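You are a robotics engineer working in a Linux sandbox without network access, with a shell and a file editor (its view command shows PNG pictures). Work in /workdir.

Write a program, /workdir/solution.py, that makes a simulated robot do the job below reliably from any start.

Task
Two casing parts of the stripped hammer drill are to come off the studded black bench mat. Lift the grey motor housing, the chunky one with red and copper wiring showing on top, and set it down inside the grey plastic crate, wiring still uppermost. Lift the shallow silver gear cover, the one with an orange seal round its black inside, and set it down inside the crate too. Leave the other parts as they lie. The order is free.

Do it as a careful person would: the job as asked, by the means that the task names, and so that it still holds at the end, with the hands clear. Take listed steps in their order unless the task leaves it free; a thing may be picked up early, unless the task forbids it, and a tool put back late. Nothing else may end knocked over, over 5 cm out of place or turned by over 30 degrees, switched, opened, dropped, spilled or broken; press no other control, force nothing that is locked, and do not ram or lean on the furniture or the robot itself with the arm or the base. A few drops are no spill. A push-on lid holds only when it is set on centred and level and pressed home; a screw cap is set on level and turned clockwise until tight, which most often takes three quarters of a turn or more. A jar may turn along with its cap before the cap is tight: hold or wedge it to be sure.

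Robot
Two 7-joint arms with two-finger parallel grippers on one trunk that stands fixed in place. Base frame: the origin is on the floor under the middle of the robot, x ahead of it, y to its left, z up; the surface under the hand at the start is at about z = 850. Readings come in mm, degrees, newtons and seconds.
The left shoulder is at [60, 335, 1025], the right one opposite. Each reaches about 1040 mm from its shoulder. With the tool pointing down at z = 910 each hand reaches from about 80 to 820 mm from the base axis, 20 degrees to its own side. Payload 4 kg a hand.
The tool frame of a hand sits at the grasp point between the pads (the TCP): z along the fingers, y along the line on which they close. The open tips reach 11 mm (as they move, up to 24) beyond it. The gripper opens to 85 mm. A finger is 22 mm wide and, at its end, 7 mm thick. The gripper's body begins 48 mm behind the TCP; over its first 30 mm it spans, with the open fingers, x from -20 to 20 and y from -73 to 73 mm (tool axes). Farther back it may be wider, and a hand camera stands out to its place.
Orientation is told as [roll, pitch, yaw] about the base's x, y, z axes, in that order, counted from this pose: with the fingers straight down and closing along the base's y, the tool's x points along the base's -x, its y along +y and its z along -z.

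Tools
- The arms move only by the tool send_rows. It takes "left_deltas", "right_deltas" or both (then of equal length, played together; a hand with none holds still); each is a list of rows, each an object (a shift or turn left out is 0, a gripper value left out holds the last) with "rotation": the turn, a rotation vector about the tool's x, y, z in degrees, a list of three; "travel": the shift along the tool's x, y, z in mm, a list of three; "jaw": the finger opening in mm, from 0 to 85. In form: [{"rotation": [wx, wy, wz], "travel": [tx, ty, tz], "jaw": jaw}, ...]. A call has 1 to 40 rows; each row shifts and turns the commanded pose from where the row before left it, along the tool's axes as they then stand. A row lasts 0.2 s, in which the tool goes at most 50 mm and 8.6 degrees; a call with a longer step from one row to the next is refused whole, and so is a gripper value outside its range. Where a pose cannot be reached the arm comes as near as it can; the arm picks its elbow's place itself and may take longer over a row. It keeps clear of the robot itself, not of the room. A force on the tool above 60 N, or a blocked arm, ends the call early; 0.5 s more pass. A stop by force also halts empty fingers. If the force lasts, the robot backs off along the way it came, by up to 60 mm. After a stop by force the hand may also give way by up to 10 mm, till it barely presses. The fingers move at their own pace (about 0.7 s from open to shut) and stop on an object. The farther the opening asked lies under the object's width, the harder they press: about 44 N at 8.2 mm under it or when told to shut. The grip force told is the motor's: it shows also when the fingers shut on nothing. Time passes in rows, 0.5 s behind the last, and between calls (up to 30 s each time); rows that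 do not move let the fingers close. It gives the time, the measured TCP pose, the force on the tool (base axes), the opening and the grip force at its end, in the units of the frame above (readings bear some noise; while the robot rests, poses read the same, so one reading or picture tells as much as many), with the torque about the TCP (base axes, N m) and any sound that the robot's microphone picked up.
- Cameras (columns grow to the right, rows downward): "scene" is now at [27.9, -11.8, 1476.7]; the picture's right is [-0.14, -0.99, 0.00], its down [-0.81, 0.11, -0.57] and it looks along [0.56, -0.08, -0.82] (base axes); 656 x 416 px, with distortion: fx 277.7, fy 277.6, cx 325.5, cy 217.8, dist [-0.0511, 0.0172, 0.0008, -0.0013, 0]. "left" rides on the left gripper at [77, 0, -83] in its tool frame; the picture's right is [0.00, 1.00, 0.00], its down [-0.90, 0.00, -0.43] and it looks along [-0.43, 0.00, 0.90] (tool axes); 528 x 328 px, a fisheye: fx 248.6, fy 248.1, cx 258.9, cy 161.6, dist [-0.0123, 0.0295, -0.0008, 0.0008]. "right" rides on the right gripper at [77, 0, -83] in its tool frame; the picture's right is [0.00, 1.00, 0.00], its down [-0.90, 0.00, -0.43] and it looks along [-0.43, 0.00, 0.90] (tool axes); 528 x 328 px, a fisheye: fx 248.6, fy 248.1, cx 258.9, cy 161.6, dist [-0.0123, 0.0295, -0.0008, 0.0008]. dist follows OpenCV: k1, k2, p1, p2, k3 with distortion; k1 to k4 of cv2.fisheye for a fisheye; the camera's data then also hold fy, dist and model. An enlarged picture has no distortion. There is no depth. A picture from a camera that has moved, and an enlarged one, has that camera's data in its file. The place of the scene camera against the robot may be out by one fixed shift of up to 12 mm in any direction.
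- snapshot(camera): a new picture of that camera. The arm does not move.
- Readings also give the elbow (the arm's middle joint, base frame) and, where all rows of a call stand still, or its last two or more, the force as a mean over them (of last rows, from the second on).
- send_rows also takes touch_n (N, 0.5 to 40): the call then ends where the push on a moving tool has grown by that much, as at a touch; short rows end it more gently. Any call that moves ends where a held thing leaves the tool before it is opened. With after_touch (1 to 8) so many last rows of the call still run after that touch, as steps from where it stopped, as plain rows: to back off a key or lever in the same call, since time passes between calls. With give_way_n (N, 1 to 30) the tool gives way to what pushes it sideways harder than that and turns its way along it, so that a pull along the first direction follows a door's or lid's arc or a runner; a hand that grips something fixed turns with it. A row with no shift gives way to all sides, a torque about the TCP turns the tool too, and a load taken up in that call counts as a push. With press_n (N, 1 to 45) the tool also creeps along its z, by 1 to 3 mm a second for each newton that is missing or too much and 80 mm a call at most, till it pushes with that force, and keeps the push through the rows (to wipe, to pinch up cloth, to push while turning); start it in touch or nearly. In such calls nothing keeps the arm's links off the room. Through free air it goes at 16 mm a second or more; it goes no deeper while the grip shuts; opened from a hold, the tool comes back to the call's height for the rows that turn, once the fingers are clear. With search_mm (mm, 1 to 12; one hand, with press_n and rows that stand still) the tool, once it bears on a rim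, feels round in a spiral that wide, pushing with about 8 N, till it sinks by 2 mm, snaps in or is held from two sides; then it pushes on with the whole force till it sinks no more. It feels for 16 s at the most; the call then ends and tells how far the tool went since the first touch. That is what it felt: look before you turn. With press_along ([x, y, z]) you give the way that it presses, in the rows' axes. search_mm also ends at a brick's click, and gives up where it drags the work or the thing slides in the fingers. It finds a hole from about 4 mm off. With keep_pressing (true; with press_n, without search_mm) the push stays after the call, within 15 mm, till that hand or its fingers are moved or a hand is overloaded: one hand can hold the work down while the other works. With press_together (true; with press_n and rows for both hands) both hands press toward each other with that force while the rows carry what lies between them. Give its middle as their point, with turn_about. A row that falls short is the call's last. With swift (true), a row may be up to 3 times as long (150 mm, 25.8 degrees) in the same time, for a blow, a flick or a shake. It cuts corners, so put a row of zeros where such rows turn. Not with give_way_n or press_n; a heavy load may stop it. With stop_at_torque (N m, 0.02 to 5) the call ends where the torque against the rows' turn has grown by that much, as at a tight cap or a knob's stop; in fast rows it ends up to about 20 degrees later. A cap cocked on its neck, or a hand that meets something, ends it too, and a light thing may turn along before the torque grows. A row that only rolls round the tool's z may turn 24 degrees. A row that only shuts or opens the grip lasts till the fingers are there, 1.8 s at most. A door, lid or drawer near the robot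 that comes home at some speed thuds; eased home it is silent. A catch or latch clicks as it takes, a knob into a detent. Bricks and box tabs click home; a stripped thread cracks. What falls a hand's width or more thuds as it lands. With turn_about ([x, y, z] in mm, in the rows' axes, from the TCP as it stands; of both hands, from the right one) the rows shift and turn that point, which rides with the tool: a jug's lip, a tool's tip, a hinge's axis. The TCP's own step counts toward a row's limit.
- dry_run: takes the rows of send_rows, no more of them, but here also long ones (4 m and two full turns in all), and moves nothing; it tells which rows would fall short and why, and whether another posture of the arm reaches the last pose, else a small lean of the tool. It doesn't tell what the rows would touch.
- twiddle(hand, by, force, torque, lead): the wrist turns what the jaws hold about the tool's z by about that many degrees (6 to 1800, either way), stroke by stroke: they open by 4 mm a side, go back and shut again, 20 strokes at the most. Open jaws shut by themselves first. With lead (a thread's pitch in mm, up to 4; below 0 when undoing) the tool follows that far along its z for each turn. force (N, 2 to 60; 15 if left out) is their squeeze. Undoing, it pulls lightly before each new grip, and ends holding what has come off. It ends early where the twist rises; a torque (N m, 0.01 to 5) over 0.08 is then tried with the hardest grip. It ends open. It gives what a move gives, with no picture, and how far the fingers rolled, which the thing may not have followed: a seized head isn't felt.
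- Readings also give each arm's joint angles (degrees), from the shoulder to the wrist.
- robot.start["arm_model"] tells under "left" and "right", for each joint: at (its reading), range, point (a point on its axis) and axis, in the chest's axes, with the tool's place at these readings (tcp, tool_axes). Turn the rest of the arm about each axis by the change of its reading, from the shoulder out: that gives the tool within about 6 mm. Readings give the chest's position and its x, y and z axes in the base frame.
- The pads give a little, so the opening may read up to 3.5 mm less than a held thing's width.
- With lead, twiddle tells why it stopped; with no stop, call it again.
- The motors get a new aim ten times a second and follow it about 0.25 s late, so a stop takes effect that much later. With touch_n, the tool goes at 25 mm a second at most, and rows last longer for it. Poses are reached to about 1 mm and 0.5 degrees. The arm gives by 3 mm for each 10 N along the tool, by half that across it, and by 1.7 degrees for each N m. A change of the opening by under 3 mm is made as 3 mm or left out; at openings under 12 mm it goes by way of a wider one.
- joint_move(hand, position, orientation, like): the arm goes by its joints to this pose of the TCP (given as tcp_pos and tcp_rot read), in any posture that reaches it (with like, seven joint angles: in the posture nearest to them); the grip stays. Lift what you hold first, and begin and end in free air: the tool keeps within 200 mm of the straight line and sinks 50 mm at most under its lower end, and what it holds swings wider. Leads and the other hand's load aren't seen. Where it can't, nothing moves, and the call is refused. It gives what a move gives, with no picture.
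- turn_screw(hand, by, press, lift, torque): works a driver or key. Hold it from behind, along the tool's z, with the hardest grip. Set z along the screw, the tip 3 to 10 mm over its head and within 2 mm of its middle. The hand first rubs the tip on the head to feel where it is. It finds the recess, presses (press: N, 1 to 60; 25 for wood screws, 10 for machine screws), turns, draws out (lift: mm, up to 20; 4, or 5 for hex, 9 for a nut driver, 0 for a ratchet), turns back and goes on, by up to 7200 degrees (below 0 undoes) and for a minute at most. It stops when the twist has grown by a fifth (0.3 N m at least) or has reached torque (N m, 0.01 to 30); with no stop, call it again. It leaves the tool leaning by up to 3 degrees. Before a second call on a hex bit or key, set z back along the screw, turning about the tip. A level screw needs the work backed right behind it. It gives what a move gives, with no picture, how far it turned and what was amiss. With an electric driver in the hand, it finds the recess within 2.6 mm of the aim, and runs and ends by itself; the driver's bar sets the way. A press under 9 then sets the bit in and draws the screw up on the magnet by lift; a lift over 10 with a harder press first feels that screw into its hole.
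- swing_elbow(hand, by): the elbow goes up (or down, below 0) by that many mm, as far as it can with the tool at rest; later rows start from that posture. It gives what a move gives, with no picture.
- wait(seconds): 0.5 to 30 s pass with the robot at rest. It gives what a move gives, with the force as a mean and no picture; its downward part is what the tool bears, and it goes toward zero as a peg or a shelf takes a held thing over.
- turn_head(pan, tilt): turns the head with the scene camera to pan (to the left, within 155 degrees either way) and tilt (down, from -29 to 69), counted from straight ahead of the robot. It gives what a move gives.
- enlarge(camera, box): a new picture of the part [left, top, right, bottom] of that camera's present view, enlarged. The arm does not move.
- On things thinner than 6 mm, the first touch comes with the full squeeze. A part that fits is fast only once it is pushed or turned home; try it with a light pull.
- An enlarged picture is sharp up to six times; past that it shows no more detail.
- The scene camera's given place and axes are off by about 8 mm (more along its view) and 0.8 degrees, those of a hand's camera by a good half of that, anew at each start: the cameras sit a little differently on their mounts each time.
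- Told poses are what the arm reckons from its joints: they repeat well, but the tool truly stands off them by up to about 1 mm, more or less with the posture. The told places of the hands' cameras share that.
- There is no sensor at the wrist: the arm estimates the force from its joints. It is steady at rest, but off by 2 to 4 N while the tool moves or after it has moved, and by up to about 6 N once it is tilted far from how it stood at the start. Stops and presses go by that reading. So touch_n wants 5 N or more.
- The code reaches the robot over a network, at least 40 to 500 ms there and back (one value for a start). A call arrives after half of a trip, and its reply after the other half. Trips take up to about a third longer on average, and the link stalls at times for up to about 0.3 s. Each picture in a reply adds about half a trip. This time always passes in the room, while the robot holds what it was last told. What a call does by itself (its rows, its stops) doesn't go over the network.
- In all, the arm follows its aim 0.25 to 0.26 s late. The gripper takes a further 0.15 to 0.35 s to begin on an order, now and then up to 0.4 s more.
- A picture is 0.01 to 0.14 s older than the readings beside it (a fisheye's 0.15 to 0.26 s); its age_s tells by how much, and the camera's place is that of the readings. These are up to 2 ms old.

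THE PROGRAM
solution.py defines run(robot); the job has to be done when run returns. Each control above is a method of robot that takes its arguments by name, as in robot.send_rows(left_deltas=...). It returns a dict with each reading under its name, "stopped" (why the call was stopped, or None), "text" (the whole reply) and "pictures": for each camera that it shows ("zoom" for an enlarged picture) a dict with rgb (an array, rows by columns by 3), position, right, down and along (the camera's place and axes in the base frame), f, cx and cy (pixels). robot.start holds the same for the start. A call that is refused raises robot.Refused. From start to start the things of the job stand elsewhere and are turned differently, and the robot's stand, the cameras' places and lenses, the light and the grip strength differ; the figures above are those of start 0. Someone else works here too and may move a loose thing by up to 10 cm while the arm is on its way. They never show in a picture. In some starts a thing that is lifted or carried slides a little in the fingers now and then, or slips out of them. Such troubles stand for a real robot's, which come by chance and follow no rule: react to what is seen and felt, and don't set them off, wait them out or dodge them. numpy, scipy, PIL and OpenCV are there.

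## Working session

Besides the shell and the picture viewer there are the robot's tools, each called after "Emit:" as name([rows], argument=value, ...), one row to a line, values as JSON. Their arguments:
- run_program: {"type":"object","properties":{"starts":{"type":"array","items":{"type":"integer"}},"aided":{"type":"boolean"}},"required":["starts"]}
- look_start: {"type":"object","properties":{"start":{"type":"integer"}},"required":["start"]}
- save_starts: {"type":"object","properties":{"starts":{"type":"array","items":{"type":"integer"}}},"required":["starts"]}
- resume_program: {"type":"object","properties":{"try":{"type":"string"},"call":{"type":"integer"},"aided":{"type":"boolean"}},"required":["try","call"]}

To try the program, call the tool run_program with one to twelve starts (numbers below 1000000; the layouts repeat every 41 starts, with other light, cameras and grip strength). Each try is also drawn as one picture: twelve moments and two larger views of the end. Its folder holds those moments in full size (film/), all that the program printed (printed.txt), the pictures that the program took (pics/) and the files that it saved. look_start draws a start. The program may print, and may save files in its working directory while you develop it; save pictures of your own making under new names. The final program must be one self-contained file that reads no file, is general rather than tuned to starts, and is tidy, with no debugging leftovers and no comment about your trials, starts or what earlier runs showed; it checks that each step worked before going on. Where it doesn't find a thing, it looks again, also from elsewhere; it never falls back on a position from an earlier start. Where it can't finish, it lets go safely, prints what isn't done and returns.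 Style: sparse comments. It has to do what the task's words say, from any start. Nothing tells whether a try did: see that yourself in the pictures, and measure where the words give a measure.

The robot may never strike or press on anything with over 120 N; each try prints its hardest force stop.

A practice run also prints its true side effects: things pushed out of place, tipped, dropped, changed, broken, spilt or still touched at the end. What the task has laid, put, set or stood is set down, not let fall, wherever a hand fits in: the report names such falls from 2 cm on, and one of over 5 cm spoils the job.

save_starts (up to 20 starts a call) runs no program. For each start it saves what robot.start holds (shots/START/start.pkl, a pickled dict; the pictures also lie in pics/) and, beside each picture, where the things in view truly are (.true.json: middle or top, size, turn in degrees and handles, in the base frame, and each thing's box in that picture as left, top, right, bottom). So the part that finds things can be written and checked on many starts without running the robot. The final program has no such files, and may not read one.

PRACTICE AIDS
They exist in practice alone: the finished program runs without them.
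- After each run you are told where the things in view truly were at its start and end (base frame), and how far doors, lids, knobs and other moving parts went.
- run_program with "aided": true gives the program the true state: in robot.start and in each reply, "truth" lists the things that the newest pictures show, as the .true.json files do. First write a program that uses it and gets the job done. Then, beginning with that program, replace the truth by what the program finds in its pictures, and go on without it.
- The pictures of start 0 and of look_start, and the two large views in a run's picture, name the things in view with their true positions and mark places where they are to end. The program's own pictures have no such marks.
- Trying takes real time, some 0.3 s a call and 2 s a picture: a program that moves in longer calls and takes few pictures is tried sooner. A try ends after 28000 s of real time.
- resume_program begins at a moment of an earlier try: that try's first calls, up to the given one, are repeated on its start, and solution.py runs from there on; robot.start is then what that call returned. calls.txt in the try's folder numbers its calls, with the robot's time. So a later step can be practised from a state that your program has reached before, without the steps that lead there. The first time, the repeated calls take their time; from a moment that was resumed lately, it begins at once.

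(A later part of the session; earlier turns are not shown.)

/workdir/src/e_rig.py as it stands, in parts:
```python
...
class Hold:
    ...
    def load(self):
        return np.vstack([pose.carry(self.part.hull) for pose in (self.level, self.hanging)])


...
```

```bash
cd /workdir && python - <<'E'
import cv2, numpy as np, json
d='runs/053_start665/pics/'
ns=['254_left','256_left','258_left','261_left','267_left','270_left','272_left','274_left','277_left','285_left','287_left','292_left','295_left','298_left','300_left','304_left']
ims=[]
for n in ns:
    im=cv2.imread(d+n+'.png'); j=json.load(open(d+n+'.json'))
    im=cv2.resize(im,(440,273))
    cv2.putText(im,n+' '+str([round(x) for x in j['position']]),(4,16),0,0.5,(0,255,255),1)
    ims.append(im)
cv2.imwrite('v/b.png',np.vstack([np.hstack(ims[i:i+4]) for i in range(0,16,4)]))
E
ls runs/053_start665/film; cat src/e_rig.py
```

```text
00_0s.png
01_31s.png
02_67s.png
03_124s.png
04_157s.png
05_197s.png
06_256s.png
07_305s.png
08_387s.png
09_517s.png
10_635s.png
11_696s.png


# ---------------------------------------------------------------- moving

class Rig:
    """The robot's controls, in terms of poses."""

    def __init__(self, robot):
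        self.robot = robot
        self.now = dict(robot.start)
        self.arms = {hand: Arm(robot.start, hand) for hand in OUTWARD}
        self.camera_offsets, self.bumps = {}, 0

    def call(self, control, **arguments):
        try:
            reply = getattr(self.robot, control)(**arguments)
        except self.robot.Refused as why:
            raise Trouble(f"{control} was refused: {why}") from None
        self.now.update(reply)
        self.bumps += any(sign in (reply.get("stopped") or "") for sign in ("blocked", "passed its limit"))
        return reply

    def tool(self, hand):
        axes = Rotation.from_euler("xyz", self.now[f"{hand}_tcp_rot"], degrees=True).as_matrix()
        return Pose(np.array(self.now[f"{hand}_tcp_pos"]), axes @ FINGERS_DOWN)

    def joints(self, hand):
        return np.array(self.now[f"{hand}_joint angles"])

    def opening(self, hand):
        return self.now[f"{hand}_grip_width"]

    def view(self, camera):
        picture = self.call("snapshot", camera=camera)["pictures"][camera]
        if camera == "scene":
            return View(picture)
        return View(picture, self.camera_offsets.get(camera, (0, 0, 0)), self.tool(camera), self.opening(camera))

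    def try_line(self, hand, *goals, step=20.0, **options):
        """Straight moves through the goals; gives the reason of an early stop, or None."""
        rows, at = [], self.tool(hand)
        for goal in goals:
            shift = goal.pos - at.pos
            turn = Rotation.from_matrix(at.axes.T @ goal.axes).as_rotvec(degrees=True)
            count = int(max(np.linalg.norm(shift) / step, np.linalg.norm(turn) / 8)) + 1
            for i in range(count):
                axes = at.axes @ rot_vec(turn * i / count)
                rows.append({"travel": (shift @ axes / count).tolist(), "rotation": (turn / count).tolist()})
            at = goal
        for i in range(0, len(rows), 40):
            stopped = self.call("send_rows", **{f"{hand}_deltas": rows[i:i + 40]}, **options)["stopped"]
            if stopped:
                return stopped
        return None

    def line(self, hand, *goals, step=20.0):
        stopped = self.try_line(hand, *goals, step=step)
        if stopped or apart(self.tool(hand), goals[-1], 100) > 15:
            raise Trouble(stopped or "the arm fell short")

    def rise(self, hand):
        """Raise the hand to where it is clear of all that stands on the bench."""
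        tool = self.tool(hand)
        self.try_line(hand, within_reach(self.arms[hand], tool.shifted(max(1200 - tool.pos[2], 1) * UP), 20), step=40)

    def jaws(self, hand, opening):
        self.call("send_rows", **{f"{hand}_deltas": [{"jaw": float(opening)}]})

    def swing(self, hand, joints):
        tool = self.arms[hand].forward(joints)[2]
        angles = Rotation.from_matrix(tool.axes @ FINGERS_DOWN).as_euler("xyz", degrees=True)
        stopped = self.call("joint_move", hand=hand, position=tool.pos.tolist(),
                            orientation=angles.tolist(), like=joints.tolist())["stopped"]
        if stopped:
            raise Trouble(stopped)

    def stance(self, hand, outward, radius, height, tilt):
        """A tool pose given round the shoulder."""
        azimuth = float(outward * OUTWARD[hand])
        return Pose(self.arms[hand].shoulder + rot_z(azimuth) @ [radius, 0, height], leaning(azimuth, tilt))


# ---------------------------------------------------------------- the job

PARKED, READY, NEAR = (62, 480, 190, 15.0), (-15, 450, 200, 15.0), (-40, 350, 200, 22.0)
LOOKOUTS = [(-15, 620, 95, 50.0), (-35, 600, 95, 45.0), NEAR, (0, 560, 120, 45.0)]
PARTS = (COVER, HOUSING)


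class Hold:
    """A part taken with the tool at home: as it was gripped (level), and as it hangs now.

    bias is how much too high the camera saw it when it was gripped."""

    def __init__(self, part, pick, home, pose, bias=0.0):
        self.part, self.grip, self.pull, self.home, self.bias = part, pick.grip, pick.pull, home, bias
        self.level = home.inverse().then(pose)
        self.hanging = self.level.then(part.hang)

    @property
    def load(self):
        return np.vstack([pose.carry(self.part.hull) for pose in (self.level, self.hanging)])


class Job:
    def __init__(self, robot):
        self.rig = Rig(robot)
        self.hand = self.hold = self.crate = self.crate_from_head = self.bench = None
        self.last_seen, self.misses, self.depths = {}, [], []

    @property
    def arm(self):
        return self.rig.arms[self.hand]

    @property
    def tool(self):
        return self.rig.tool(self.hand)

    def other_outline(self, part):
        other = HOUSING if part is COVER else COVER
        return self.last_seen[other.name].carry(other.hull) if other.name in self.last_seen else None

    def relief(self, part):
        other = self.other_outline(part)
        return self.bench if other is None else self.bench.including(other)

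    def in_crate(self, pose):
        return depth_in_crate(self.crate, pose.pos) > 0

    def resting(self, pose):
        return on_mat(pose).shifted(CRATE_FLOOR * self.in_crate(pose) * UP)

    def note(self, part, pose):
        self.last_seen[part.name] = self.resting(pose)
        return self.last_seen[part.name]

    # ---- getting about

    def use(self, hand):
        """Park the arm in use and bring this one, if any, round to the front."""
        rig = self.rig
        if hand == self.hand:
            return
        if self.hand:
            self.travel(rig.stance(self.hand, *READY))
            rig.swing(self.hand, self.arm.inverse(rig.stance(self.hand, *PARKED)))
        self.hand = hand
        if hand:
            rig.swing(hand, self.arm.inverse(rig.stance(hand, *READY)))

    def travel(self, goal, swivel=None):
        """Bring the empty hand to the goal, by way of the ready stance if there is no direct way."""
        def go(tool, elbow):
            stops = plan_travel(self.arm, rig.joints(self.hand), tool, elbow, self.crate, rig.opening(self.hand))
            for joints in stops or []:
                rig.swing(self.hand, joints)
            return stops

        rig, ready = self.rig, self.rig.stance(self.hand, *READY)
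        if swivel is None:
            swivel = self.arm.best_posture([goal], self.crate)[0]
        if go(goal, swivel):
            return
        if not go(ready, 0.0):
            rig.rise(self.hand)
            rig.swing(self.hand, self.arm.inverse(ready))
        if not go(goal, swivel):
            raise Trouble("there is no clear way for the arm")

    def glide(self, goals):
        """Move through the goals. The elbow sinks as the hand turns, so raise it before it comes too low."""
        rig, arm, leg = self.rig, self.arm, []
        joints = rig.joints(self.hand)
        for goal in goals:
            joints = arm.follow(joints, goal)
            if arm.room(joints, self.crate)[0] < min(20, arm.room(arm.inverse(goal), self.crate)[0] - 4):
                if leg:
                    rig.line(self.hand, *leg, step=36)
                rig.call("swing_elbow", hand=self.hand, by=300)
                joints, leg = arm.follow(rig.joints(self.hand), goal), []
            leg.append(goal)
        rig.line(self.hand, *leg, step=36)

    def withdraw(self):
        """Raise the empty hand clear of the part, the clutter and the crate's walls."""
        tool = self.tool
        height = np.clip(tool.pos[2] + 30, CLUTTER_Z + 25, CLUTTER_Z + 70)
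        if crate_gap(self.crate, tool.pos) < 30:
            height = RIM_Z + 50
        if tool.pos[2] < height:
            self.rig.line(self.hand, within_reach(self.arm, tool.shifted(28 * UP), 2),
                          within_reach(self.arm, tool.shifted(max(height - tool.pos[2], 40) * UP), 20))

    # ---- looking

    def survey(self):
        """Find the crate and the parts, and measure what else lies on the bench."""
        rig = self.rig
        for hand, arm in rig.arms.items():
            rig.rise(hand)
            rig.swing(hand, arm.inverse(rig.stance(hand, *PARKED)))
        for pan, tilt in ((-8, 52), (-30, 56), (20, 56), (-15, 62)):
            rig.call("turn_head", pan=pan, tilt=tilt)
            self.crate_from_head = recognise(CRATE_MODEL, rig.view("scene"), np.array([500, 0, MAT_Z]), 560)
            if self.crate_from_head is not None:
                break
        else:
            raise Trouble("the crate was not found")
        self.crate, points = on_mat(self.crate_from_head), []
        for hand, part in (("left", HOUSING), ("right", COVER)):
            self.use(hand)
            points += [self.scan(stance) for stance in (READY, NEAR, LOOKOUTS[0])]
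            self.look_for(part, rig.view(hand))
        self.crate = on_mat(recognise(CRATE_MODEL, self.view_crate(), self.crate.pos, 130) or self.crate)
        outlines = [self.last_seen[part.name].carry(part.hull) for part in PARTS if part.name in self.last_seen]
        outlines.append(self.crate.carry(prism(0, *box(0, 0, *CRATE_OUTER))))
        self.bench = Relief.measured(np.vstack(points), outlines)

    def scan(self, stance):
        tool, views = self.rig.stance(self.hand, *stance), []
        sideways = tool.axes[:, 1] * OUTWARD[self.hand] - [0.3, 0, 0]
        self.travel(tool.shifted(75 * sideways))
        for offset in (75, 25, 0):
            self.rig.line(self.hand, tool.shifted(offset * sideways), step=30)
            views.insert(0, self.rig.view(self.hand))
        return surface(views)

    def view_down_on(self, place):
        azimuth = bearing(place - self.arm.shoulder)
        self.travel(within_reach(self.arm, Pose(place + rot_z(azimuth) @ [20, 0, 370], leaning(azimuth, 20.0)), 30))
        return self.rig.view(self.hand)

    def view_crate(self):
        self.use("left" if self.crate.pos[1] > 0 else "right")
        return self.view_down_on(self.crate.pos)

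    def crate_has_moved(self):
        """Look at the crate again, and follow it if it has been moved."""
        view, before = self.rig.view("scene"), self.crate_from_head
        kept, now = refine(CRATE_MODEL, view, before, RESTING)
        if kept < 0.6:
            guesses = search(CRATE_MODEL, view, before.pos, 130 if kept > 0.3 else 500)
            match, pose = max((refine(CRATE_MODEL, view, guess, RESTING) for guess in guesses), key=lambda fit: fit[0])
            if match > kept + 0.1:
                kept, now = match, pose
        now = Pose(now.pos, rot_z(before.yaw + wrap(2 * (now.yaw - before.yaw)) / 2))
        if kept < 0.35 or apart(before, now, 200) < 10:
            return False
        change = now.then(before.inverse())
        self.last_seen = {name: change.then(pose) if self.in_crate(pose) else pose
                          for name, pose in self.last_seen.items()}
        self.crate, self.crate_from_head = on_mat(change.then(self.crate)), now
        return True

    def see(self, part):
        """The part's pose near where it was last seen, by the hand's camera as it stands, or None."""
        expected = self.last_seen[part.name]
        pose = recognise(part.model, self.rig.view(self.hand), self.resting(expected).pos, 140, expected)
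        if pose is not None:
            raised = pose.pos[2] - self.note(part, pose).pos[2]
            if pose.tilt > 3 or (raised > 4 and self.hand in self.rig.camera_offsets):  # it lies on something
                self.last_seen[part.name] = pose
        return pose

    def look_for(self, part, view):
        """Whether the part shows anywhere in this view."""
        ahead = view.eye.pos + view.eye.axes[:, 2] * (MAT_Z - view.eye.pos[2]) / view.eye.axes[2, 2]
        pose = recognise(part.model, view, ahead, 330)
        return pose is not None and self.note(part, pose)

    def find(self, part):
        """Where the part stands: look where it was last seen, then in the crate and all over the bench."""
        if part.name in self.last_seen and (
                self.see(part) or self.look_for(part, self.view_down_on(self.last_seen[part.name].pos))):
            return self.last_seen[part.name]
        if self.look_for(part, self.view_crate()):
            return self.last_seen[part.name]
        for hand in sorted(OUTWARD, key=lambda hand: hand != self.hand):
            self.use(hand)
            for lookout in LOOKOUTS:
                self.travel(self.rig.stance(hand, *lookout))
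                if self.look_for(part, self.rig.view(hand)):
                    return self.last_seen[part.name]
        self.last_seen.pop(part.name, None)
        raise Hopeless(f"the {part.name} is nowhere to be seen upright")

    def calibrate(self, part):
        """Find the hand camera's true place from three looks at the part with the wrist rolled."""
        rig, hover = self.rig, self.tool
        rows, sums = [], []
        for roll in (-45.0, 45.0, 0.0):
            rig.try_line(self.hand, Pose(hover.pos, hover.axes @ rot_z(roll)))
            view, expected = rig.view(self.hand), self.last_seen[part.name]
            pose = recognise(part.model, view, expected.pos, 140, expected)
            if pose is not None:
                self.note(part, pose)
                rows.append(np.hstack([-view.eye.axes, np.eye(3)[:, :2]]))
                sums.append(pose.pos - MAT_Z * UP)
        if len(rows) == 3:
            rows, sums = np.vstack(rows), np.concatenate(sums)
            solved = np.linalg.lstsq(rows, sums, rcond=None)[0]
            if abs(rows @ solved - sums).max() < 2:
                rig.camera_offsets[self.hand] = solved[:3]

    # ---- where to put a part

    def ways(self, arm, hold, tool):
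        if apart(tool, hold.home, 0) < 5:
            tool = drawn_back(tool, hold.pull)
        return Ways(arm, hold, tool, self.crate, self.relief(hold.part))

    def room_in_crate(self, part, outlines):
        other = self.other_outline(part)
        shared = other is not None and depth_in_crate(self.crate, other.mean(0)) > 0
        return crate_room(self.crate, outlines, other if shared else None)

    def spot_in_crate(self, ways):
        hold = ways.hold
        rests = self.crate.then(rests_at(lattice(range(-120, 121, 10), range(-70, 71, 10), range(0, 360, 10)),
                                         CRATE_FLOOR))
        room = self.room_in_crate(hold.part, rests.then(hold.level.inverse()).carry(hold.load))
        other = self.other_outline(hold.part)
        return ways.best_spot(rests, room, 0 if other is None else -0.15 * abs(rests.pos - other[0])[:, 1])

    def spot_on_mat(self, ways, urge):
        """A bare place where the part can be taken anew; urge draws it toward the crate."""
        rests = rests_at(lattice(range(290, 900, 20), range(-500, 450, 20), range(0, 360, 15)), MAT_Z)
        room = np.minimum(ways.relief.bare_radius(rests.pos), crate_gap(self.crate, rests.pos) - 25) - 90
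        return ways.best_spot(rests, room, urge * np.linalg.norm(rests.pos - self.crate.pos, axis=1))

    def next_spot(self, ways):
        """The place in the crate, or one on the way there if a new grip from there will do better."""
        hold, spot = ways.hold, self.spot_in_crate(ways)
        if spot.margin < 22 or (hold.part is HOUSING and 180 - hold.home.tilt > 31):
            halfway = self.spot_on_mat(ways, 1.0)
            if halfway.risk < spot.risk and apart(halfway.rest, hold.home.then(hold.level), 100) > 150:
                return halfway._replace(risk=halfway.risk + 330)
        return spot

    def nearest_spot(self, ways):
        home = self.resting(drawn_back(ways.hold.home, ways.hold.pull).then(ways.hold.level))
        spot = self.spot_on_mat(ways, 0.1)
        return spot if spot.risk < 3 * ways.risk(home) else Spot(home, 0, 0)

    # ---- taking a part

    def choose_pick(self, part, pose):
        """The pick that is easiest to make and then to bring into the crate."""
        def worth(pick):
            grip = pick.grip._replace(skew=0)
            hold = Hold(part, pick, pose.then(grip_pose(grip, pick.tilt, grip.width, grip.floor)), pose)
            spot = self.next_spot(self.ways(pick.arm, hold, hold.home))
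            return pick.score + min(spot.margin, 25) - 0.2 * min(spot.risk, 2000) + 8 * (pick.arm is self.arm)

        picks = [plan_pick(arm, part, pose, self.crate, self.relief(part), self.misses)
                 for arm in self.rig.arms.values()]
        picks = [pick for pick in picks if pick]
        if not picks:
            raise Hopeless(f"the {part.name} is out of reach")
        return max(picks, key=worth) if len(picks) > 1 else picks[0]

    def approach(self, part):
        """Bring the open fingers right over the grip, following the part if it is moved meanwhile."""
        rig = self.rig
        for _ in range(7):
            pose = planned = self.last_seen[part.name]
            pick = self.choose_pick(part, pose)
            grip, hand = pick.grip, pick.arm.name
            over = grip_pose(grip, pick.tilt, grip.opening, grip.floor + 28)
            self.use(hand)
            self.travel(backed_off(pose.then(over), 85), pick.swivel)
            rig.jaws(hand, grip.opening)
            if hand not in rig.camera_offsets:
                self.calibrate(part)
            for close in (False, True, True):
                if self.see(part) is None:
                    break
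                before, pose = pose, self.last_seen[part.name]
                if hand not in rig.camera_offsets or apart(before, pose, 70) > (8 if close else 25):
                    break
                if close and apart(pose.then(over), self.tool, 30) < 2.5:
                    return pick, pose
                rig.line(hand, pose.then(over), step=12)
            self.withdraw()
            if apart(self.find(part), planned, 70) < 12:
                self.misses.append(planned.then(grip_pose(grip, pick.tilt, grip.width, grip.floor)))
        raise Hopeless(f"the hand could not be brought over the {part.name}")

    def grasp(self, part, pick, pose):
        """Feel down to the depth of the grip and shut the fingers there."""
        rig, hand, grip = self.rig, self.hand, pick.grip

        def at(opening, height):
            return pose.then(grip_pose(grip, pick.tilt, opening, height))

        self.misses.append(at(grip.width, grip.floor))
        rig.line(hand, at(grip.opening, grip.floor + 22))
        for _ in range(2):
            rig.try_line(hand, at(grip.opening, grip.floor - 14), step=2, touch_n=6)
            depth = pose.inverse().then(self.tool).carry(finger_corner(grip.opening)[None])[0, 2]
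            if depth < grip.floor + 3.5:
                break
        self.depths.append(depth - grip.floor)
        # Three stops at one height show that the whole part stands that much higher.
        if abs(self.depths[-1]) > (14 if len(self.depths) > 2 and np.ptp(self.depths[-3:]) < 4 else 4.5):
            raise Trouble(f"the fingers did not seat on the {part.name}")
        rig.line(hand, at(grip.width, depth + (1.5 if grip.skew else -3)))
        rig.jaws(hand, 0)

    def take(self, part):
        """Grip the part, after turning it on the spot if need be."""
        rig = self.rig
        for _ in range(8):
            pick, pose = self.approach(part)
            grip = pick.grip
            self.grasp(part, pick, pose)
            if not grip.skew:
                break
            self.note(part, pose.then(turn_about((*grip.middle, 0), grip.skew * UP)))
            rig.jaws(self.hand, grip.width + 12)
            self.withdraw()
            self.find(part)
        else:
            raise Trouble(f"the {part.name} would not turn")
        seen = self.see(part)
        if seen is None or abs(rig.opening(self.hand) - grip.width) > 3:
            raise Trouble(f"the fingers did not shut well on the {part.name}")
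        pose = self.last_seen[part.name]
        self.hold = Hold(part, pick, self.tool, pose, bias=seen.pos[2] - pose.pos[2])

    def holds(self):
        return (self.hold is not None and self.rig.now[f"{self.hand}_grip_force"] > 8
                and self.rig.opening(self.hand) > 0.4 * self.hold.grip.width)

    def check_hold(self):
        """See how the part hangs now; gives how far it has sunk in the fingers."""
        hold, view = self.hold, self.rig.view(self.hand)
        if not self.holds():
            raise Trouble(f"the {hold.part.name} slipped out of the fingers")
        match, pose = refine(hold.part.model, view, view.tool.then(hold.hanging), FREE)
        hanging = view.tool.inverse().then(pose)
        if match > 0.6 * hold.part.model.least_match and apart(hanging, hold.level, 0) < 45:
            hold.hanging = hanging
        pinched = np.array([[*hold.grip.middle, hold.grip.floor + 5]])
        before, now = (view.tool.then(held).carry(pinched)[0, 2] for held in (hold.level, hold.hanging))
        return before + hold.bias - now

    # ---- carrying it and putting it down

    def carry(self, ways, spot, fussy):
        """Carry the part to above the spot, with looks at hold and crate on the way; tells if it got there."""
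        rig, hold, route = self.rig, self.hold, ways.route(spot.rest)
        if apart(self.tool, hold.home, 0) < 5:
            rig.line(self.hand, drawn_back(hold.home.shifted(8 * UP), hold.pull - hold.part.swing),
                     within_reach(self.arm, drawn_back(hold.home.shifted(35 * UP), hold.pull), 2), step=12)
        outside = crate_gap(self.crate, route.carry(hold.part.hull)).min(-1) > 12
        brink, last, done = max(np.argmin(np.append(outside, False)) - 1, 0), len(outside) - 1, 0
        for stop in sorted({0, *range(brink, 3, -9), last}):
            self.glide(ways.tools(route)[done:stop + 1])
            done, loose = stop + 1, self.check_hold() > 3.3
            if self.in_crate(spot.rest) and stop >= brink and self.crate_has_moved():
                return False
            if loose and fussy and stop < last:
                raise Trouble(f"the {hold.part.name} has slid in the fingers")
        return True

    def set_down(self, rest):
        """Lower the part till the surface bears it, and let go."""
        rig, hand, hold = self.rig, self.hand, self.hold
        tool = rest.then(hold.level.inverse())
        drop = rest.pos[2] - tool.carry(hold.load)[:, 2].min()
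        rig.line(hand, within_reach(self.arm, tool.shifted((drop + 30) * UP), 2))
        for _ in range(2):
            rig.try_line(hand, tool, tool.shifted(-20 * UP), step=4, touch_n=hold.part.weight + 5)
            if not self.holds():
                raise Trouble(f"the {hold.part.name} slipped out of the fingers")
            if self.tool.pos[2] < tool.pos[2] + 12:
                break
            self.check_hold()
            if self.tool.carry(hold.load)[:, 2].min() < rest.pos[2] + 10:
                break
            rig.line(hand, self.tool.shifted(10 * UP))
        else:
            raise Trouble(f"something is in the way of the {hold.part.name}")
        self.release()

    def release(self):
        opening = max(self.rig.opening(self.hand) + 10, 22)
        if self.hold is not None:
            self.note(self.hold.part, self.tool.then(self.hold.level))
            opening, self.hold = self.hold.grip.opening, None
        self.rig.jaws(self.hand, min(opening, 85))
        self.withdraw()

    def deliver(self, fussy):
        part = self.hold.part
        for _ in range(3):
            ways = self.ways(self.arm, self.hold, self.tool)
            spot = self.next_spot(ways)
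            if spot is NO_SPOT:
                raise Trouble(f"this grip finds no room for the {part.name} in the crate")
            self.misses = []
            if self.carry(ways, spot, fussy):
                return self.set_down(spot.rest)
        raise Trouble("the crate keeps moving")

    def let_go(self):
        """After trouble: set down what is still held, and get the hand clear."""
        try:
            if self.holds() and apart(self.tool, self.hold.home, 0) > 5:
                ways = self.ways(self.arm, self.hold, self.tool)
                spot = self.nearest_spot(ways)
                self.carry(ways, spot, False)
                return self.set_down(spot.rest)
        except Trouble as why:
            print(why)
            if self.holds():
                self.rig.try_line(self.hand, self.tool.shifted(-260 * UP), step=4, touch_n=self.hold.part.weight + 5)
        self.release()

    def move_to_crate(self, part):
        """Keep at it till the part has been set down in the crate and is seen there; tells if it is."""
        was_set_down = False
        for attempt in range(18):
            if self.rig.bumps > 3:
                raise Hopeless(f"the arm keeps meeting things, so the {part.name} is left")
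            try:
                if (attempt or part.name not in self.last_seen) and self.in_crate(self.find(part)) and was_set_down:
                    return True
                was_set_down = False
                self.take(part)
                self.deliver(fussy=attempt < 9)
                was_set_down = True
            except Trouble as why:
                print(f"{part.name}: {why}")
                self.let_go()
        return False

    def not_in_crate(self):
        self.crate_has_moved()
        view, floor = self.view_crate(), self.crate.pos + CRATE_FLOOR * UP
        poses = [recognise(part.model, view, floor, 200, self.last_seen.get(part.name)) for part in PARTS]
        return [part for part, pose in zip(PARTS, poses) if pose is None or not self.in_crate(pose)]


def run(robot):
    job, undone = Job(robot), PARTS
    try:
        job.survey()
        for _ in range(2):
            for part in undone:
                try:
                    if job.move_to_crate(part):
                        undone = [other for other in undone if other is not part]
                except Hopeless as why:
                    print(why)
            undone = job.not_in_crate()
            if not undone:
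                print("The gear cover and the motor housing stand in the crate.")
                break
        job.use(None)
    except Trouble as why:
        print(f"Stopped before the last look and the parking of the arms were done: {why}")
    for part in undone:
        print(f"Not done: the {part.name} was not seen standing in the crate.")
```

View /workdir/v/b.png

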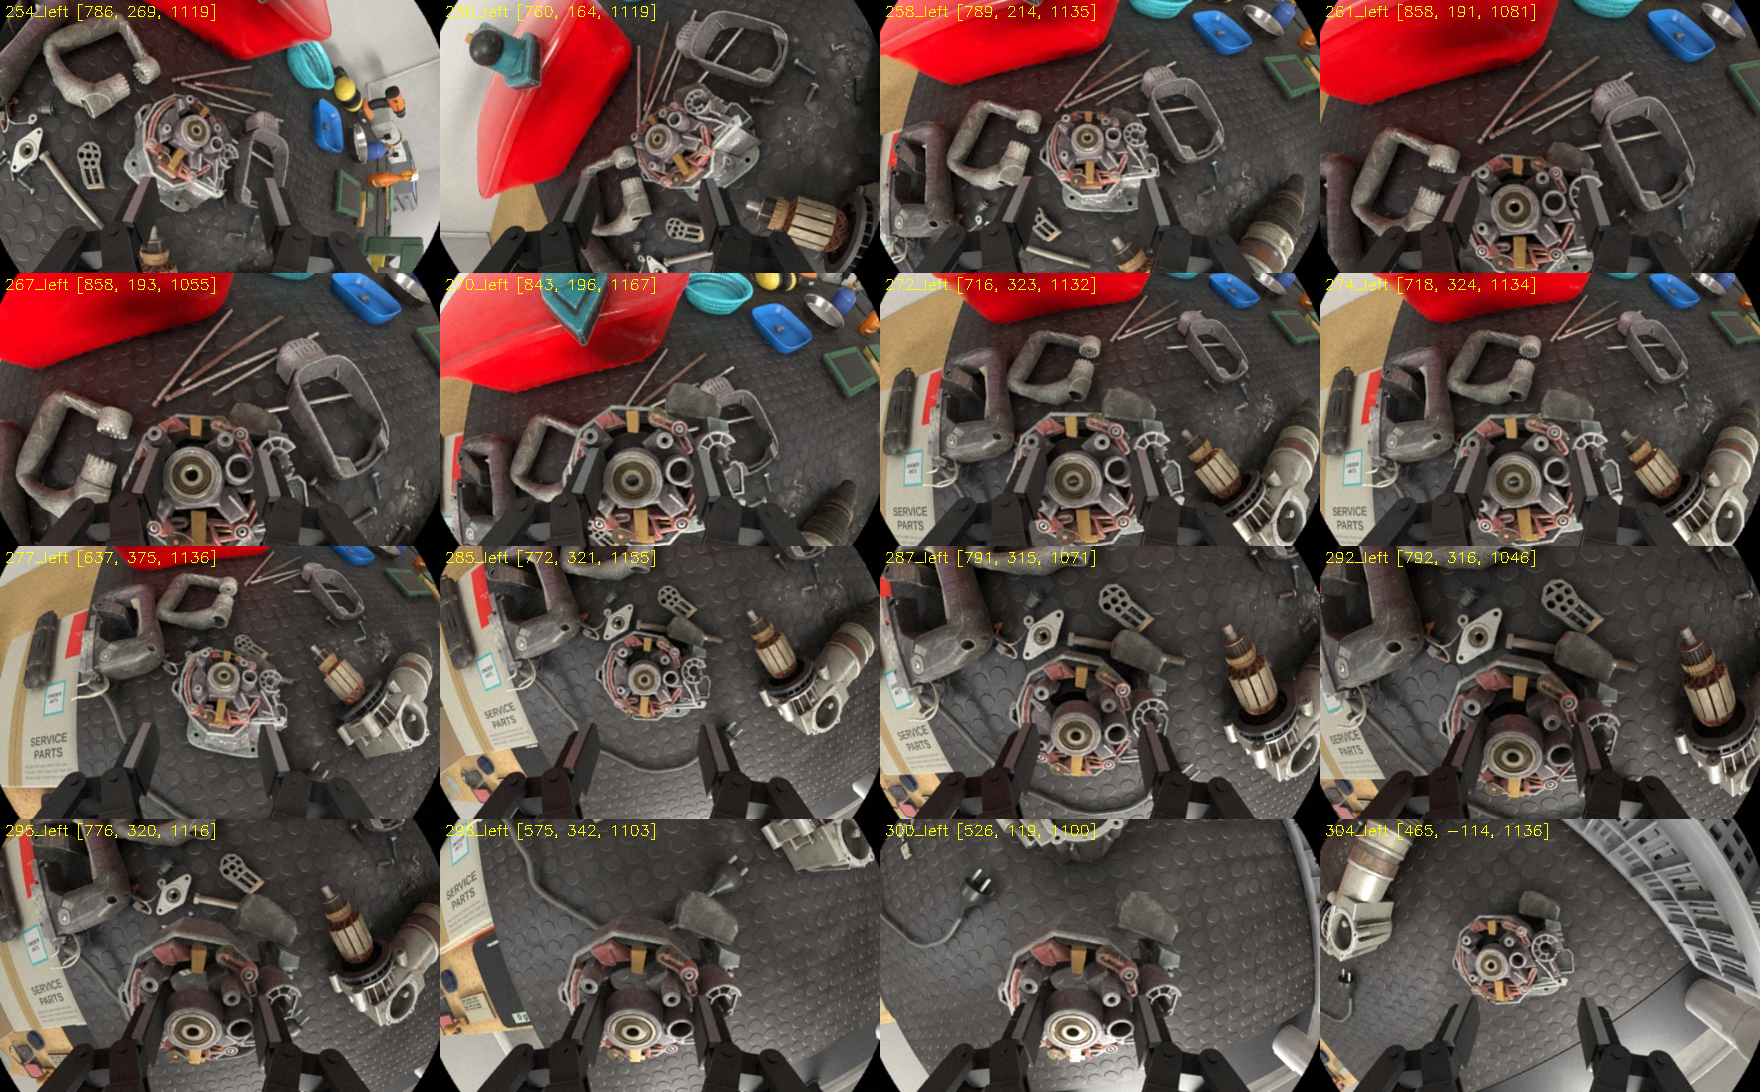

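```bash
cd /workdir && cat src/d_plan.py
```

```text
# ---------------------------------------------------------------- the parts and their grips

Grip = namedtuple("Grip", "middle along skew lead width opening floor cost")
Part = namedtuple("Part", "name model hull grips weight hang swing")


def cover_grips(tilt):
    """On the seal's slanting wall. Jaws set askew only turn the cover, to bring that wall in line."""
    lead = 0.29 * tilt - 13
    for back in (0, 180):
        yield Grip((-29.5, 14.2), 56 + back, 0, lead, 5.5, 22, 17, 0)
        for skew in (-35, -20, 20, 35):
            yield Grip((-30.5, 12.7), 56 + back, skew, lead, 5.5, 27, 17, 10 + 0.2 * abs(skew))
        yield Grip((60, 0), 85 + back, 35, lead, 15, 46, 17, 45)
        yield Grip((22, 45), -2 + back, -35, lead, 18, 48, 17, 45)


def housing_grips(tilt):
    """Across the bearing boss and the tube beside it, passing the screw post behind the left finger."""
    yield Grip((-4.8, 8.6), 84 - 0.35 * max(tilt - 30, 0), 0, min(0.23 * tilt - 7, 0.5), 52.5, 60, 71, 0)


def prism(height, *outline):
    return np.array([(x, y, z) for x, y in outline for z in (0, height)], float)


# hang: how a lifted part tips in the fingers; swing: how far that brings its foot ahead.
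COVER = Part("gear cover", COVER_MODEL, prism(
    28, (-72, -25), (-56, -43), (-35, -53), (0, -57), (33, -56), (61, -36), (70, 30), (49, 55), (7, 54),
    (-41, 49), (-61, 36)),
    cover_grips, weight=2.5, hang=turn_about((-29.5, 14.2, 22), (4.5, 6.6, 0)), swing=0)
HOUSING = Part("motor housing", HOUSING_MODEL, prism(
    70, (-73, 11), (-58, -42), (-50, -51), (30, -72), (52, -58), (72, -15), (71, 42), (55, 64), (35, 73),
    (-20, 60), (-46, 50), (-66, 26)),
    housing_grips, weight=10.5, hang=turn_about((-4.8, 8.6, 78), (12, 0, 0)), swing=16)


def grip_pose(grip, tilt, opening, height):
    """Tool pose in the part's frame, with the fingers' lowest corners at this height."""
    azimuth = grip.along + grip.skew
    axes = leaning(azimuth, tilt)
    corner = np.array([*grip.middle, height]) + grip.lead * rot_z(azimuth)[:, 0]
    return Pose(corner - axes @ finger_corner(opening), axes)


# ---------------------------------------------------------------- planning

CLUTTER_Z, RIM_Z = MAT_Z + CLUTTER_HEIGHT, MAT_Z + CRATE_HEIGHT
Pick = namedtuple("Pick", "arm grip tilt swivel pull score")
Spot = namedtuple("Spot", "rest margin risk")
NO_SPOT = Spot(None, 0, np.inf)


def crate_gap(crate, points):
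    """How far outside the crate these points lie, seen from above."""
    return np.linalg.norm(np.maximum(abs(crate.local(points)[..., :2]) - CRATE_OUTER, 0), axis=-1)


def depth_in_crate(crate, points):
    return (CRATE_INNER - abs(crate.local(points)[..., :2])).min(-1)


def wall_distance(crate, points):
    beside = np.maximum(crate_gap(crate, points), depth_in_crate(crate, points))
    return np.hypot(beside, np.maximum(points[..., 2] - RIM_Z, 0))


def hand_clearance(tool, opening, crate):
    spheres = hand_spheres(opening)
    return (wall_distance(crate, tool.carry(spheres[:, :3])) - spheres[:, 3]).min(-1)


def hand_headroom(tool, opening, relief):
    spheres = hand_spheres(opening)
    centres = tool.carry(spheres[:, :3])
    return (centres[..., 2] - spheres[:, 3] - MAT_Z - relief.highest(centres, 16)).min(-1)


def backed_off(tool, distance):
    return tool.shifted(-distance * tool.axes[..., 2])


def drawn_back(tool, distance):
    return tool.shifted(-distance * unit(tool.axes[..., 2] * [1, 1, 0]))


def within_reach(arm, tool, spare):
    """The tool pose, drawn toward the shoulder as far as the arm's length demands."""
    inward = unit((arm.shoulder - tool.pos + arm.hand * tool.axes[:, 2]) * [1, 1, 0])
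    steps = np.arange(0.0, 400, 2)[:, None] * inward
    return tool.shifted(steps[np.argmax(arm.spare_reach(tool.shifted(steps)) >= spare)])


def askew(arm, tool):
    """How far the tool is turned from facing away from the shoulder."""
    return wrap(bearing(tool.axes[..., 0] + tool.axes[..., 2]) - bearing(tool.pos - arm.shoulder))


def plan_pick(arm, part, pose, crate, relief, misses):
    """The best way for this arm to take the part, or None; misses are tool poses that came to nothing.

    The part is pulled back by as much as its foot swings out, and further if it is too far off to lift."""
    grips, tilts = zip(*[(grip, tilt) for tilt in np.arange(10.0, 56, 2) for grip in part.grips(tilt)])
    local = [grip_pose(g, t, g.width, g.floor) for g, t in zip(grips, tilts)]
    tool = pose.then(Pose(*map(np.array, zip(*local))))
    doubt = np.clip(-hand_headroom(tool, grips[0].opening, relief), 0, 30)
    doubt += sum(18 * np.maximum(1 - apart(tool, miss, 100) / 50, 0) for miss in misses)
    for pull in part.swing + np.arange(0, 100, 20):
        run = [tool, backed_off(tool.shifted(30 * UP), 70), drawn_back(tool.shifted(30 * UP), pull)]
        swivel, margin = arm.best_posture(run, crate, np.array([0, 0, part.weight]))
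        margin = np.minimum.reduce([margin] + [hand_clearance(t, 60, crate) for t in run])
        picks = [Pick(arm, g, t, s, pull, min(m, 24) - 0.8 * max(t - 22, 0) - 0.2 * t - 0.1 * abs(s) - g.cost - d)
                 for g, t, s, m, d in zip(grips, tilts, swivel, margin, doubt + pull) if m > 2]
        if picks:
            return max(picks, key=lambda pick: pick.score)
    return None


def rests_at(places, z):
    """Upright poses from rows of x, y and yaw."""
    return Pose(np.column_stack([places[:, :2], np.full(len(places), z)]), rot_z(places[:, 2]))


def lattice(*axes):
    return np.stack(np.meshgrid(*axes, indexing="ij"), -1).reshape(-1, len(axes)).astype(float)


def crate_room(crate, outlines, taken):
    """Room round these outlines in the crate, beside what is taken or else leaving room for the other part."""
    room = depth_in_crate(crate, outlines).min(-1)
    if taken is not None:
        return np.minimum(room, gaps(outlines, taken))
    radius, margin = 80, 28
    corners = box(0, 0, *(CRATE_INNER - radius - margin))
    left_free = np.max([gaps(outlines, crate.carry(radius * COMPASS + [x, y, 0])) for x, y in corners], 0)
    return np.minimum(room, left_free)


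class Ways:
    """The safest ways for a held part: low, short, and over as little as can be, should it fall."""

    STEP, CORNER, SHAPE = np.array([25.0, 25.0, 15.0]), np.array([150.0, -625.0, 0.0]), (38, 47, 24)

    def __init__(self, arm, hold, tool, crate, relief):
        self.arm, self.hold, self.crate, self.relief = arm, hold, crate, relief
        here = tool.then(hold.level)
        self.nodes = lattice(*map(range, self.SHAPE)) * self.STEP + self.CORNER
        start = self.node(here)
        self.nodes += [*here.pos[:2], here.yaw] - self.nodes[start]
        rests = rests_at(self.nodes, MAT_Z)
        tools = rests.then(hold.level.inverse()).shifted(self.lifts(rests)[:, None] * UP)
        near = (arm.spare_reach(tools) > -50) & (abs(askew(arm, tools)) < 135)
        margin = np.full(len(near), -200.0)
        margin[near] = arm.best_posture([tools.pick(near)], crate, hold.part.weight, (0, -30, 30, -55, 55))[1]
        outlines = rests.carry(hold.part.hull)
        off_rim = np.maximum(crate_gap(crate, outlines).min(-1), depth_in_crate(crate, outlines).min(-1))
        toll = 0.12 + np.maximum(6 - margin, 0) / 3 + np.interp(off_rim, [0, 25], [1.5, 0])
        toll += np.mean([np.interp(relief.highest(rests.pos, r), [11, 15, 45], [0, 0.2, 1]) for r in (45, 65, 85)], 0)
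        moves = np.int32(lattice(*[(-1, 0, 1)] * 3))
        index = np.arange(len(toll)).reshape(self.SHAPE)
        ends = np.stack([np.roll(index, move, (0, 1, 2)).ravel() for move in moves], 1)
        risks = toll[ends] * np.linalg.norm(moves * self.STEP, axis=1)
        graph = sparse.csr_matrix((risks.ravel(), ends.ravel(), np.arange(0, ends.size + 1, len(moves))))
        self.risks, self.previous = dijkstra(graph, indices=start, return_predecessors=True)

    def node(self, rest):
        place = np.stack([rest.pos[..., 0], rest.pos[..., 1], rest.yaw], -1)
        index = np.rint((place - self.nodes[0]) / self.STEP).astype(int)
        return np.ravel_multi_index(index.T, self.SHAPE, ("clip", "clip", "wrap"))

    def risk(self, rests):
        return self.risks[self.node(rests)]

    def best_spot(self, rests, room, dislike):
        """The best of these resting poses, given the room round each and what else speaks against it."""
        def worth(margin):
            return np.interp(margin, [0, 12, 30], [-40, 12, 30]) - against[keep]

        tools, risk = rests.then(self.hold.level.inverse()), self.risk(rests)
        turn = abs(askew(self.arm, tools))
        against = 0.2 * (risk + dislike) + 0.03 * turn
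        keep = np.flatnonzero((room > 4) & (turn < 125) & (self.arm.spare_reach(tools) > 3) & (risk < 2000))
        if not len(keep):
            return NO_SPOT
        room = np.minimum(room[keep], hand_clearance(tools.pick(keep), self.hold.grip.opening, self.crate))
        order = np.argsort(-worth(room))[:2500]
        keep, tool = keep[order], tools.pick(keep[order])
        ease = self.arm.best_posture([tool, tool.shifted(50 * UP)], self.crate, self.hold.part.weight)[1]
        margin = np.minimum(room[order], ease)
        best = np.argmax(np.where(margin > 4, worth(margin), -np.inf))
        return Spot(rests.pick(keep[best]), margin[best], risk[keep[best]]) if margin[best] > 4 else NO_SPOT

    def lifts(self, rests):
        """How far over these resting poses part and hand pass clear of the crate and of what lies about."""
        tools = rests.then(self.hold.level.inverse())
        spheres = np.vstack([hand_spheres(self.hold.grip.opening), np.pad(self.hold.load, ((0, 0), (0, 1)))])
        centres, radii = tools.carry(spheres[:, :3]), spheres[:, 3]
        lowest = centres[..., 2] - radii
        over_crate = np.where(crate_gap(self.crate, centres) < radii + 25, RIM_Z + 28 - lowest, 0).max(-1)
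        return np.maximum(over_crate, MAT_Z + 38 + self.relief.highest(rests.pos, 95) - lowest.min(-1))

    def route(self, rest):
        """Resting poses under the way from the start to this one."""
        chain = [self.node(rest)]
        while self.previous[chain[-1]] >= 0:
            chain.append(self.previous[chain[-1]])
        path = np.vstack([self.nodes[chain[-1]], self.nodes[chain[-2:0:-1]], [*rest.pos[:2], rest.yaw]])
        path[:, 2] = np.unwrap(path[:, 2], period=360)
        for _ in range(2):
            path[1:-1] = (path[:-2] + 2 * path[1:-1] + path[2:]) / 4
        return rests_at(path, MAT_Z)

    def tools(self, route):
        """Tool poses along a route, rising in good time."""
        steps = np.arange(len(route.pos))
        lifts = (self.lifts(route) - self.STEP[0] * abs(steps[:, None] - steps)).max(1)
        tools = route.then(self.hold.level.inverse()).shifted(lifts[:, None] * UP)
        return [within_reach(self.arm, tools.pick(i), 6) for i in steps]


def plan_travel(arm, joints, goal, swivel, crate, opening):
    """Joint postures that lead the empty hand to the goal, over the clutter and past the crate, or None."""
    start = arm.forward(joints)[2]
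    ends = [t.pos - arm.shoulder for t in (start, goal)]
    turn = [bearing(e) for e in ends]
    radius = [np.hypot(*e[:2]) for e in ends]
    skew = [askew(arm, t) for t in (start, goal)]
    tilt = [180 - t.tilt for t in (start, goal)]
    options = []
    for legs, rise in ((1, 0), (2, 0), (2, 40), (3, 0), (3, 40), (3, 80), (4, 0), (4, 60), (4, 110), (5, 170)):
        stops = [joints]
        for t in np.arange(1, legs) / legs:
            a, r, s, k, z = (v[0] + t * (v[1] - v[0]) for v in (turn, radius, skew, tilt, [e[2] for e in ends]))
            tool = within_reach(arm, Pose(arm.shoulder + rot_z(a) @ [r, 0, z + rise], leaning(a + s, k)), 15)
            stops.append(arm.inverse(tool, arm.best_posture([tool], crate)[0]))
        stops.append(arm.inverse(goal, swivel))
        path = np.concatenate([np.linspace(a, b, 12) for a, b in zip(stops, stops[1:])])
        tools = arm.forward(path)[2]
        margins = [tools.carry(finger_corner(opening)[None])[:, 0, 2] - CLUTTER_Z + 15,
                   hand_clearance(tools, opening, crate), arm.room(path, crate)[0] + 10,
                   arm.ease(tools, path, crate, 0) + 10]
        options.append((min(m.min() - min(20, m[0] - 3, m[-1] - 3) for m in margins), stops[1:]))
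        if options[-1][0] >= 0:
            break
    shortfall, stops = max(options, key=lambda option: option[0])
    return stops if shortfall > -14 else None
```

```bash
cd /workdir && cut -c1-160 src/a_head.py | head -150; ls src; cat mk.sh; cat src/f_dbg.py
```

```text
"""Move the gear cover and the motor housing from the bench mat into the crate."""
from collections import namedtuple

import cv2
import numpy as np
from scipy import ndimage, sparse
from scipy.sparse.csgraph import dijkstra
from scipy.spatial.transform import Rotation

MAT_Z = 850.0
CLUTTER_HEIGHT = 100.0
UP = np.array([0.0, 0.0, 1.0])
FINGERS_DOWN = np.diag([-1.0, 1.0, -1.0])
OUTWARD = {"left": 1, "right": -1}


class Trouble(Exception):
    """A step did not work out."""


class Hopeless(Exception):
    """A part cannot be found or cannot be reached."""


# ---------------------------------------------------------------- geometry

def unit(v):
    return v / np.linalg.norm(v, axis=-1, keepdims=True)


def wrap(deg):
    return (deg + 180) % 360 - 180


def bearing(v):
    return np.degrees(np.arctan2(v[..., 1], v[..., 0]))


def rot_z(deg):
    c, s = np.cos(np.radians(deg)), np.sin(np.radians(deg))
    o = np.zeros_like(c)
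    return np.stack([c, -s, o, s, c, o, o, o, o + 1], -1).reshape(o.shape + (3, 3))


def rot_y(deg):
    c, s = np.cos(np.radians(deg)), np.sin(np.radians(deg))
    o = np.zeros_like(c)
    return np.stack([c, o, s, o, o + 1, o, -s, o, c], -1).reshape(o.shape + (3, 3))


def rot_vec(deg):
    return Rotation.from_rotvec(deg, degrees=True).as_matrix()


COMPASS = rot_z(np.arange(0.0, 360, 15))[..., 0]


def turned(axes, v):
    return (axes @ np.asarray(v, float)[..., None])[..., 0]


def leaning(azimuth, tilt):
    """Tool axes with the fingers tilted from straight down toward azimuth, camera on top."""
    return rot_z(azimuth) @ rot_y(180.0 - tilt) @ rot_z(180.0)


class Pose(namedtuple("Pose", "pos axes")):
    """A place and orientation, or a stack of them."""

    def carry(self, points):
        return points @ self.axes.swapaxes(-1, -2) + self.pos[..., None, :]

    def local(self, points):
        return (points - self.pos) @ self.axes

    def then(self, inner):
        return Pose(self.pos + turned(self.axes, inner.pos), self.axes @ inner.axes)

    def inverse(self):
        back = self.axes.swapaxes(-1, -2)
        return Pose(-turned(back, self.pos), back)

    def shifted(self, by):
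        return Pose(self.pos + by, self.axes)

    def pick(self, index):
        return Pose(self.pos[index], self.axes[index])

    @property
    def yaw(self):
        return bearing(self.axes[..., 0])

    @property
    def tilt(self):
        return np.degrees(np.arccos(np.clip(self.axes[..., 2, 2], -1, 1)))


def turn_about(point, degrees):
    axes = rot_vec(degrees)
    return Pose(point - axes @ point, axes)


def on_mat(pose):
    return Pose(np.array([*pose.pos[:2], MAT_Z]), rot_z(pose.yaw))


def apart(first, second, radius):
    """About how far points at this radius differ between two poses."""
    turn = np.linalg.norm(first.axes - second.axes, axis=(-2, -1)) / np.sqrt(2)
    return np.linalg.norm(first.pos - second.pos, axis=-1) + radius * turn


def gaps(first, second):
    """Gaps between two convex outlines (or stacks of them), seen from above."""
    return ((second @ COMPASS.T).min(-2) - (first @ COMPASS.T).max(-2)).max(-1)
a_head.py
b_arm.py
c_see.py
d_plan.py
e_rig.py
f_dbg.py
f_exp.py
old
cd /workdir/src; cat a_head.py c_see.py b_arm.py d_plan.py e_rig.py > ../m.py
if [ "$1" = final ]; then cp ../m.py ../solution.py; else cat ../m.py f_dbg.py > ../solution.py; fi


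import pickle as _pk
TRUTH={};PICS=[];LOG=open('log.txt','w');_N=('motor housing','gear cover','finished-work crate')
def _r(v,k=1): return np.round(np.asarray(v,float),k).tolist()
def _log(*a): print(*a,file=LOG,flush=True)
def _tp(n):
    t=TRUTH.get(n)
    return t and Pose(np.array([*t['centre'][:2],t['foot_top_z'][0]],float),rot_z(float(t['yaw'])))
_call=Rig.call
def _c(rig,control,**a):
    try: r=_call(rig,control,**a)
    except Trouble as e: _log('REFUSED',control,a.get('position'),a.get('like'),e);raise
    for t in r.get('truth') or []: TRUTH[t['name']]=t
    h=a.get('hand') or ('left' if 'left_deltas' in a else 'right' if 'right_deltas' in a else None);n=rig.now
    snd=[l for l in r['text'].split('\n') if 'sound' in l or 'heard' in l]
    if h: _log(n['time_s'],control,h,n[h+'_tcp_pos'],n[h+'_tcp_rot'],'F',n[h+'_force'],'w',n[h+'_grip_width'],n[h+'_grip_force'],'q',np.round(n[h+'_joint angles']).astype(int).tolist(),(r['stopped'] or '')[:90],snd or '')
    for c,p in (r.get('pictures') or {}).items():
        if control=='snapshot':
            _log(n['time_s'],'pic',len(PICS),c,[(k[:5],TRUTH[k]['centre'],TRUTH[k]['yaw'],TRUTH[k]['tilt']) for k in _N if k in TRUTH])
            PICS.append((c,c,p,{k:v for k,v in n.items() if k not in('pictures','truth','text','arm_model')},{k:TRUTH.get(k) for k in _N},dict(rig.camera_offsets)))
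    return r
Rig.call=_c
_refine=refine;_FITS=[]
def refine(model,view,pose,free):
    m,p=_refine(model,view,pose,free);_FITS.append(round(m,2))
    if len(free)==6: _log('   held',round(m,2),_r(p.pos),'tilt',_r(p.tilt))
    if len(free)==3: _log('   rest',round(m,2),_r(p.pos),_r(p.yaw))
    return m,p
_rec=recognise
def recognise(model,view,centre,half,expected=None):
    _FITS.clear();p=_rec(model,view,centre,half,expected)
    n={id(COVER_MODEL):_N[1],id(HOUSING_MODEL):_N[0],id(CRATE_MODEL):_N[2]}[id(model)];t=_tp(n)
    _log('   saw',n[:5],_FITS,p and (_r(p.pos),_r(p.yaw)),p and t and ('err',_r(p.pos-t.pos),_r(wrap(p.yaw-t.yaw))))
    return p
def _wrap(name,show):
    f=getattr(Job,name)
    def g(self,*a):
        r=f(self,*a);_log('  ',name,show(self,r));return r
    setattr(Job,name,g)
_wrap('choose_pick',lambda j,p:(p.arm.name,p.grip.along,'skew',p.grip.skew,'tilt',float(p.tilt),'sw',float(p.swivel),'pull',int(p.pull),_r(p.score)))
for _n in('spot_in_crate','spot_on_mat','next_spot','nearest_spot'): _wrap(_n,lambda j,s:(s.rest and _r(s.rest.pos,0),s.rest and _r(s.rest.yaw,0),'m',_r(s.margin),'risk',_r(s.risk)))
_wrap('survey',lambda j,r:np.save('bench.npy',j.bench.heights))
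_wrap('check_hold',lambda j,r:_r(r));_wrap('crate_has_moved',lambda j,r:r);_wrap('calibrate',lambda j,r:{k:_r(v) for k,v in j.rig.camera_offsets.items()})
_run=run
def run(robot):
    for t in robot.start.get('truth') or []: TRUTH[t['name']]=t
    try: _run(robot)
    finally: _pk.dump(PICS,open('pics.pkl','wb'))
```

```bash
cd /workdir && for d in runs/053_*; do echo "== $d"; cat $d/printed.txt 2>/dev/null | cut -c1-140; cmp $d/solution.py solution.py && echo "(same program)"; done; md5sum solution.py; grep -n "open(\|np.load\|imread\|pickle\|truth" solution.py; grep -n "#" solution.py | grep -v -- "-----"
```

```text
== runs/053_start205
gear cover: stopped in row 2 (right hand): the held thing left the tool; the commanded pose is now the measured one
motor housing: the motor housing has slid in the fingers
The gear cover and the motor housing stand in the crate.
(same program)
== runs/053_start247
The gear cover and the motor housing stand in the crate.
(same program)
== runs/053_start334
The gear cover and the motor housing stand in the crate.
(same program)
== runs/053_start380
The gear cover and the motor housing stand in the crate.
(same program)
== runs/053_start424
The gear cover and the motor housing stand in the crate.
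(same program)
== runs/053_start472
The gear cover and the motor housing stand in the crate.
(same program)
== runs/053_start516
gear cover: the arm fell short
stopped in row 1 (right hand): the held thing left the tool; the commanded pose is now the measured one
gear cover: stopped in row 2 (right hand): the held thing left the tool; the commanded pose is now the measured one
gear cover: the fingers did not seat on the gear cover
gear cover: the fingers did not seat on the gear cover
gear cover: the gear cover has slid in the fingers
gear cover: the gear cover has slid in the fingers
gear cover: the gear cover has slid in the fingers
motor housing: the motor housing has slid in the fingers
stopped in row 9 (left hand): the held thing left the tool; the commanded pose is now the measured one
motor housing: stopped in row 4 (right hand): the held thing left the tool; the commanded pose is now the measured one
The gear cover and the motor housing stand in the crate.
(same program)
== runs/053_start558
motor housing: the motor housing has slid in the fingers
The gear cover and the motor housing stand in the crate.
(same program)
== runs/053_start610
gear cover: stopped in row 11 (right hand): the held thing left the tool; the commanded pose is now the measured one
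motor housing: stopped in row 4 (left hand): the held thing left the tool; the commanded pose is now the measured one
The gear cover and the motor housing stand in the crate.
(same program)
== runs/053_start665
gear cover: the gear cover slipped out of the fingers
gear cover: the gear cover slipped out of the fingers
gear cover: stopped in row 4 (right hand): the held thing left the tool; the commanded pose is now the measured one
gear cover: stopped in row 5 (right hand): the held thing left the tool; the commanded pose is now the measured one
motor housing: the motor housing has slid in the fingers
stopped in row 4 (left hand): the held thing left the tool; the commanded pose is now the measured one
motor housing: stopped in row 10 (left hand): the held thing left the tool; the commanded pose is now the measured one
motor housing: the motor housing has slid in the fingers
The gear cover and the motor housing stand in the crate.
(same program)
bbdff964dd1c866602f58bc6e9604e95  solution.py
345:        return pose  # mostly hidden, but just where it should be
348:    if 0.26 < match < 0.54 and in_sight(model, view, pose)[1] > 0.5:  # a poor match may come from a slant
381:    # Screws and the like are too low to measure, but light against the mat.
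431:TALL_TOOLS = (610, -530)  # the bench's far right corner, beyond this x and y, is kept clear of
580:# hang: how a lifted part tips in the fingers; swing: how far that brings its foot ahead.
936:    # ---- getting about
993:    # ---- looking
1060:            if pose.tilt > 3 or (raised > 4 and self.hand in self.rig.camera_offsets):  # it lies on something
1104:    # ---- where to put a part
1144:    # ---- taking a part
1203:        # Three stops at one height show that the whole part stands that much higher.
1247:    # ---- carrying it and putting it down
```

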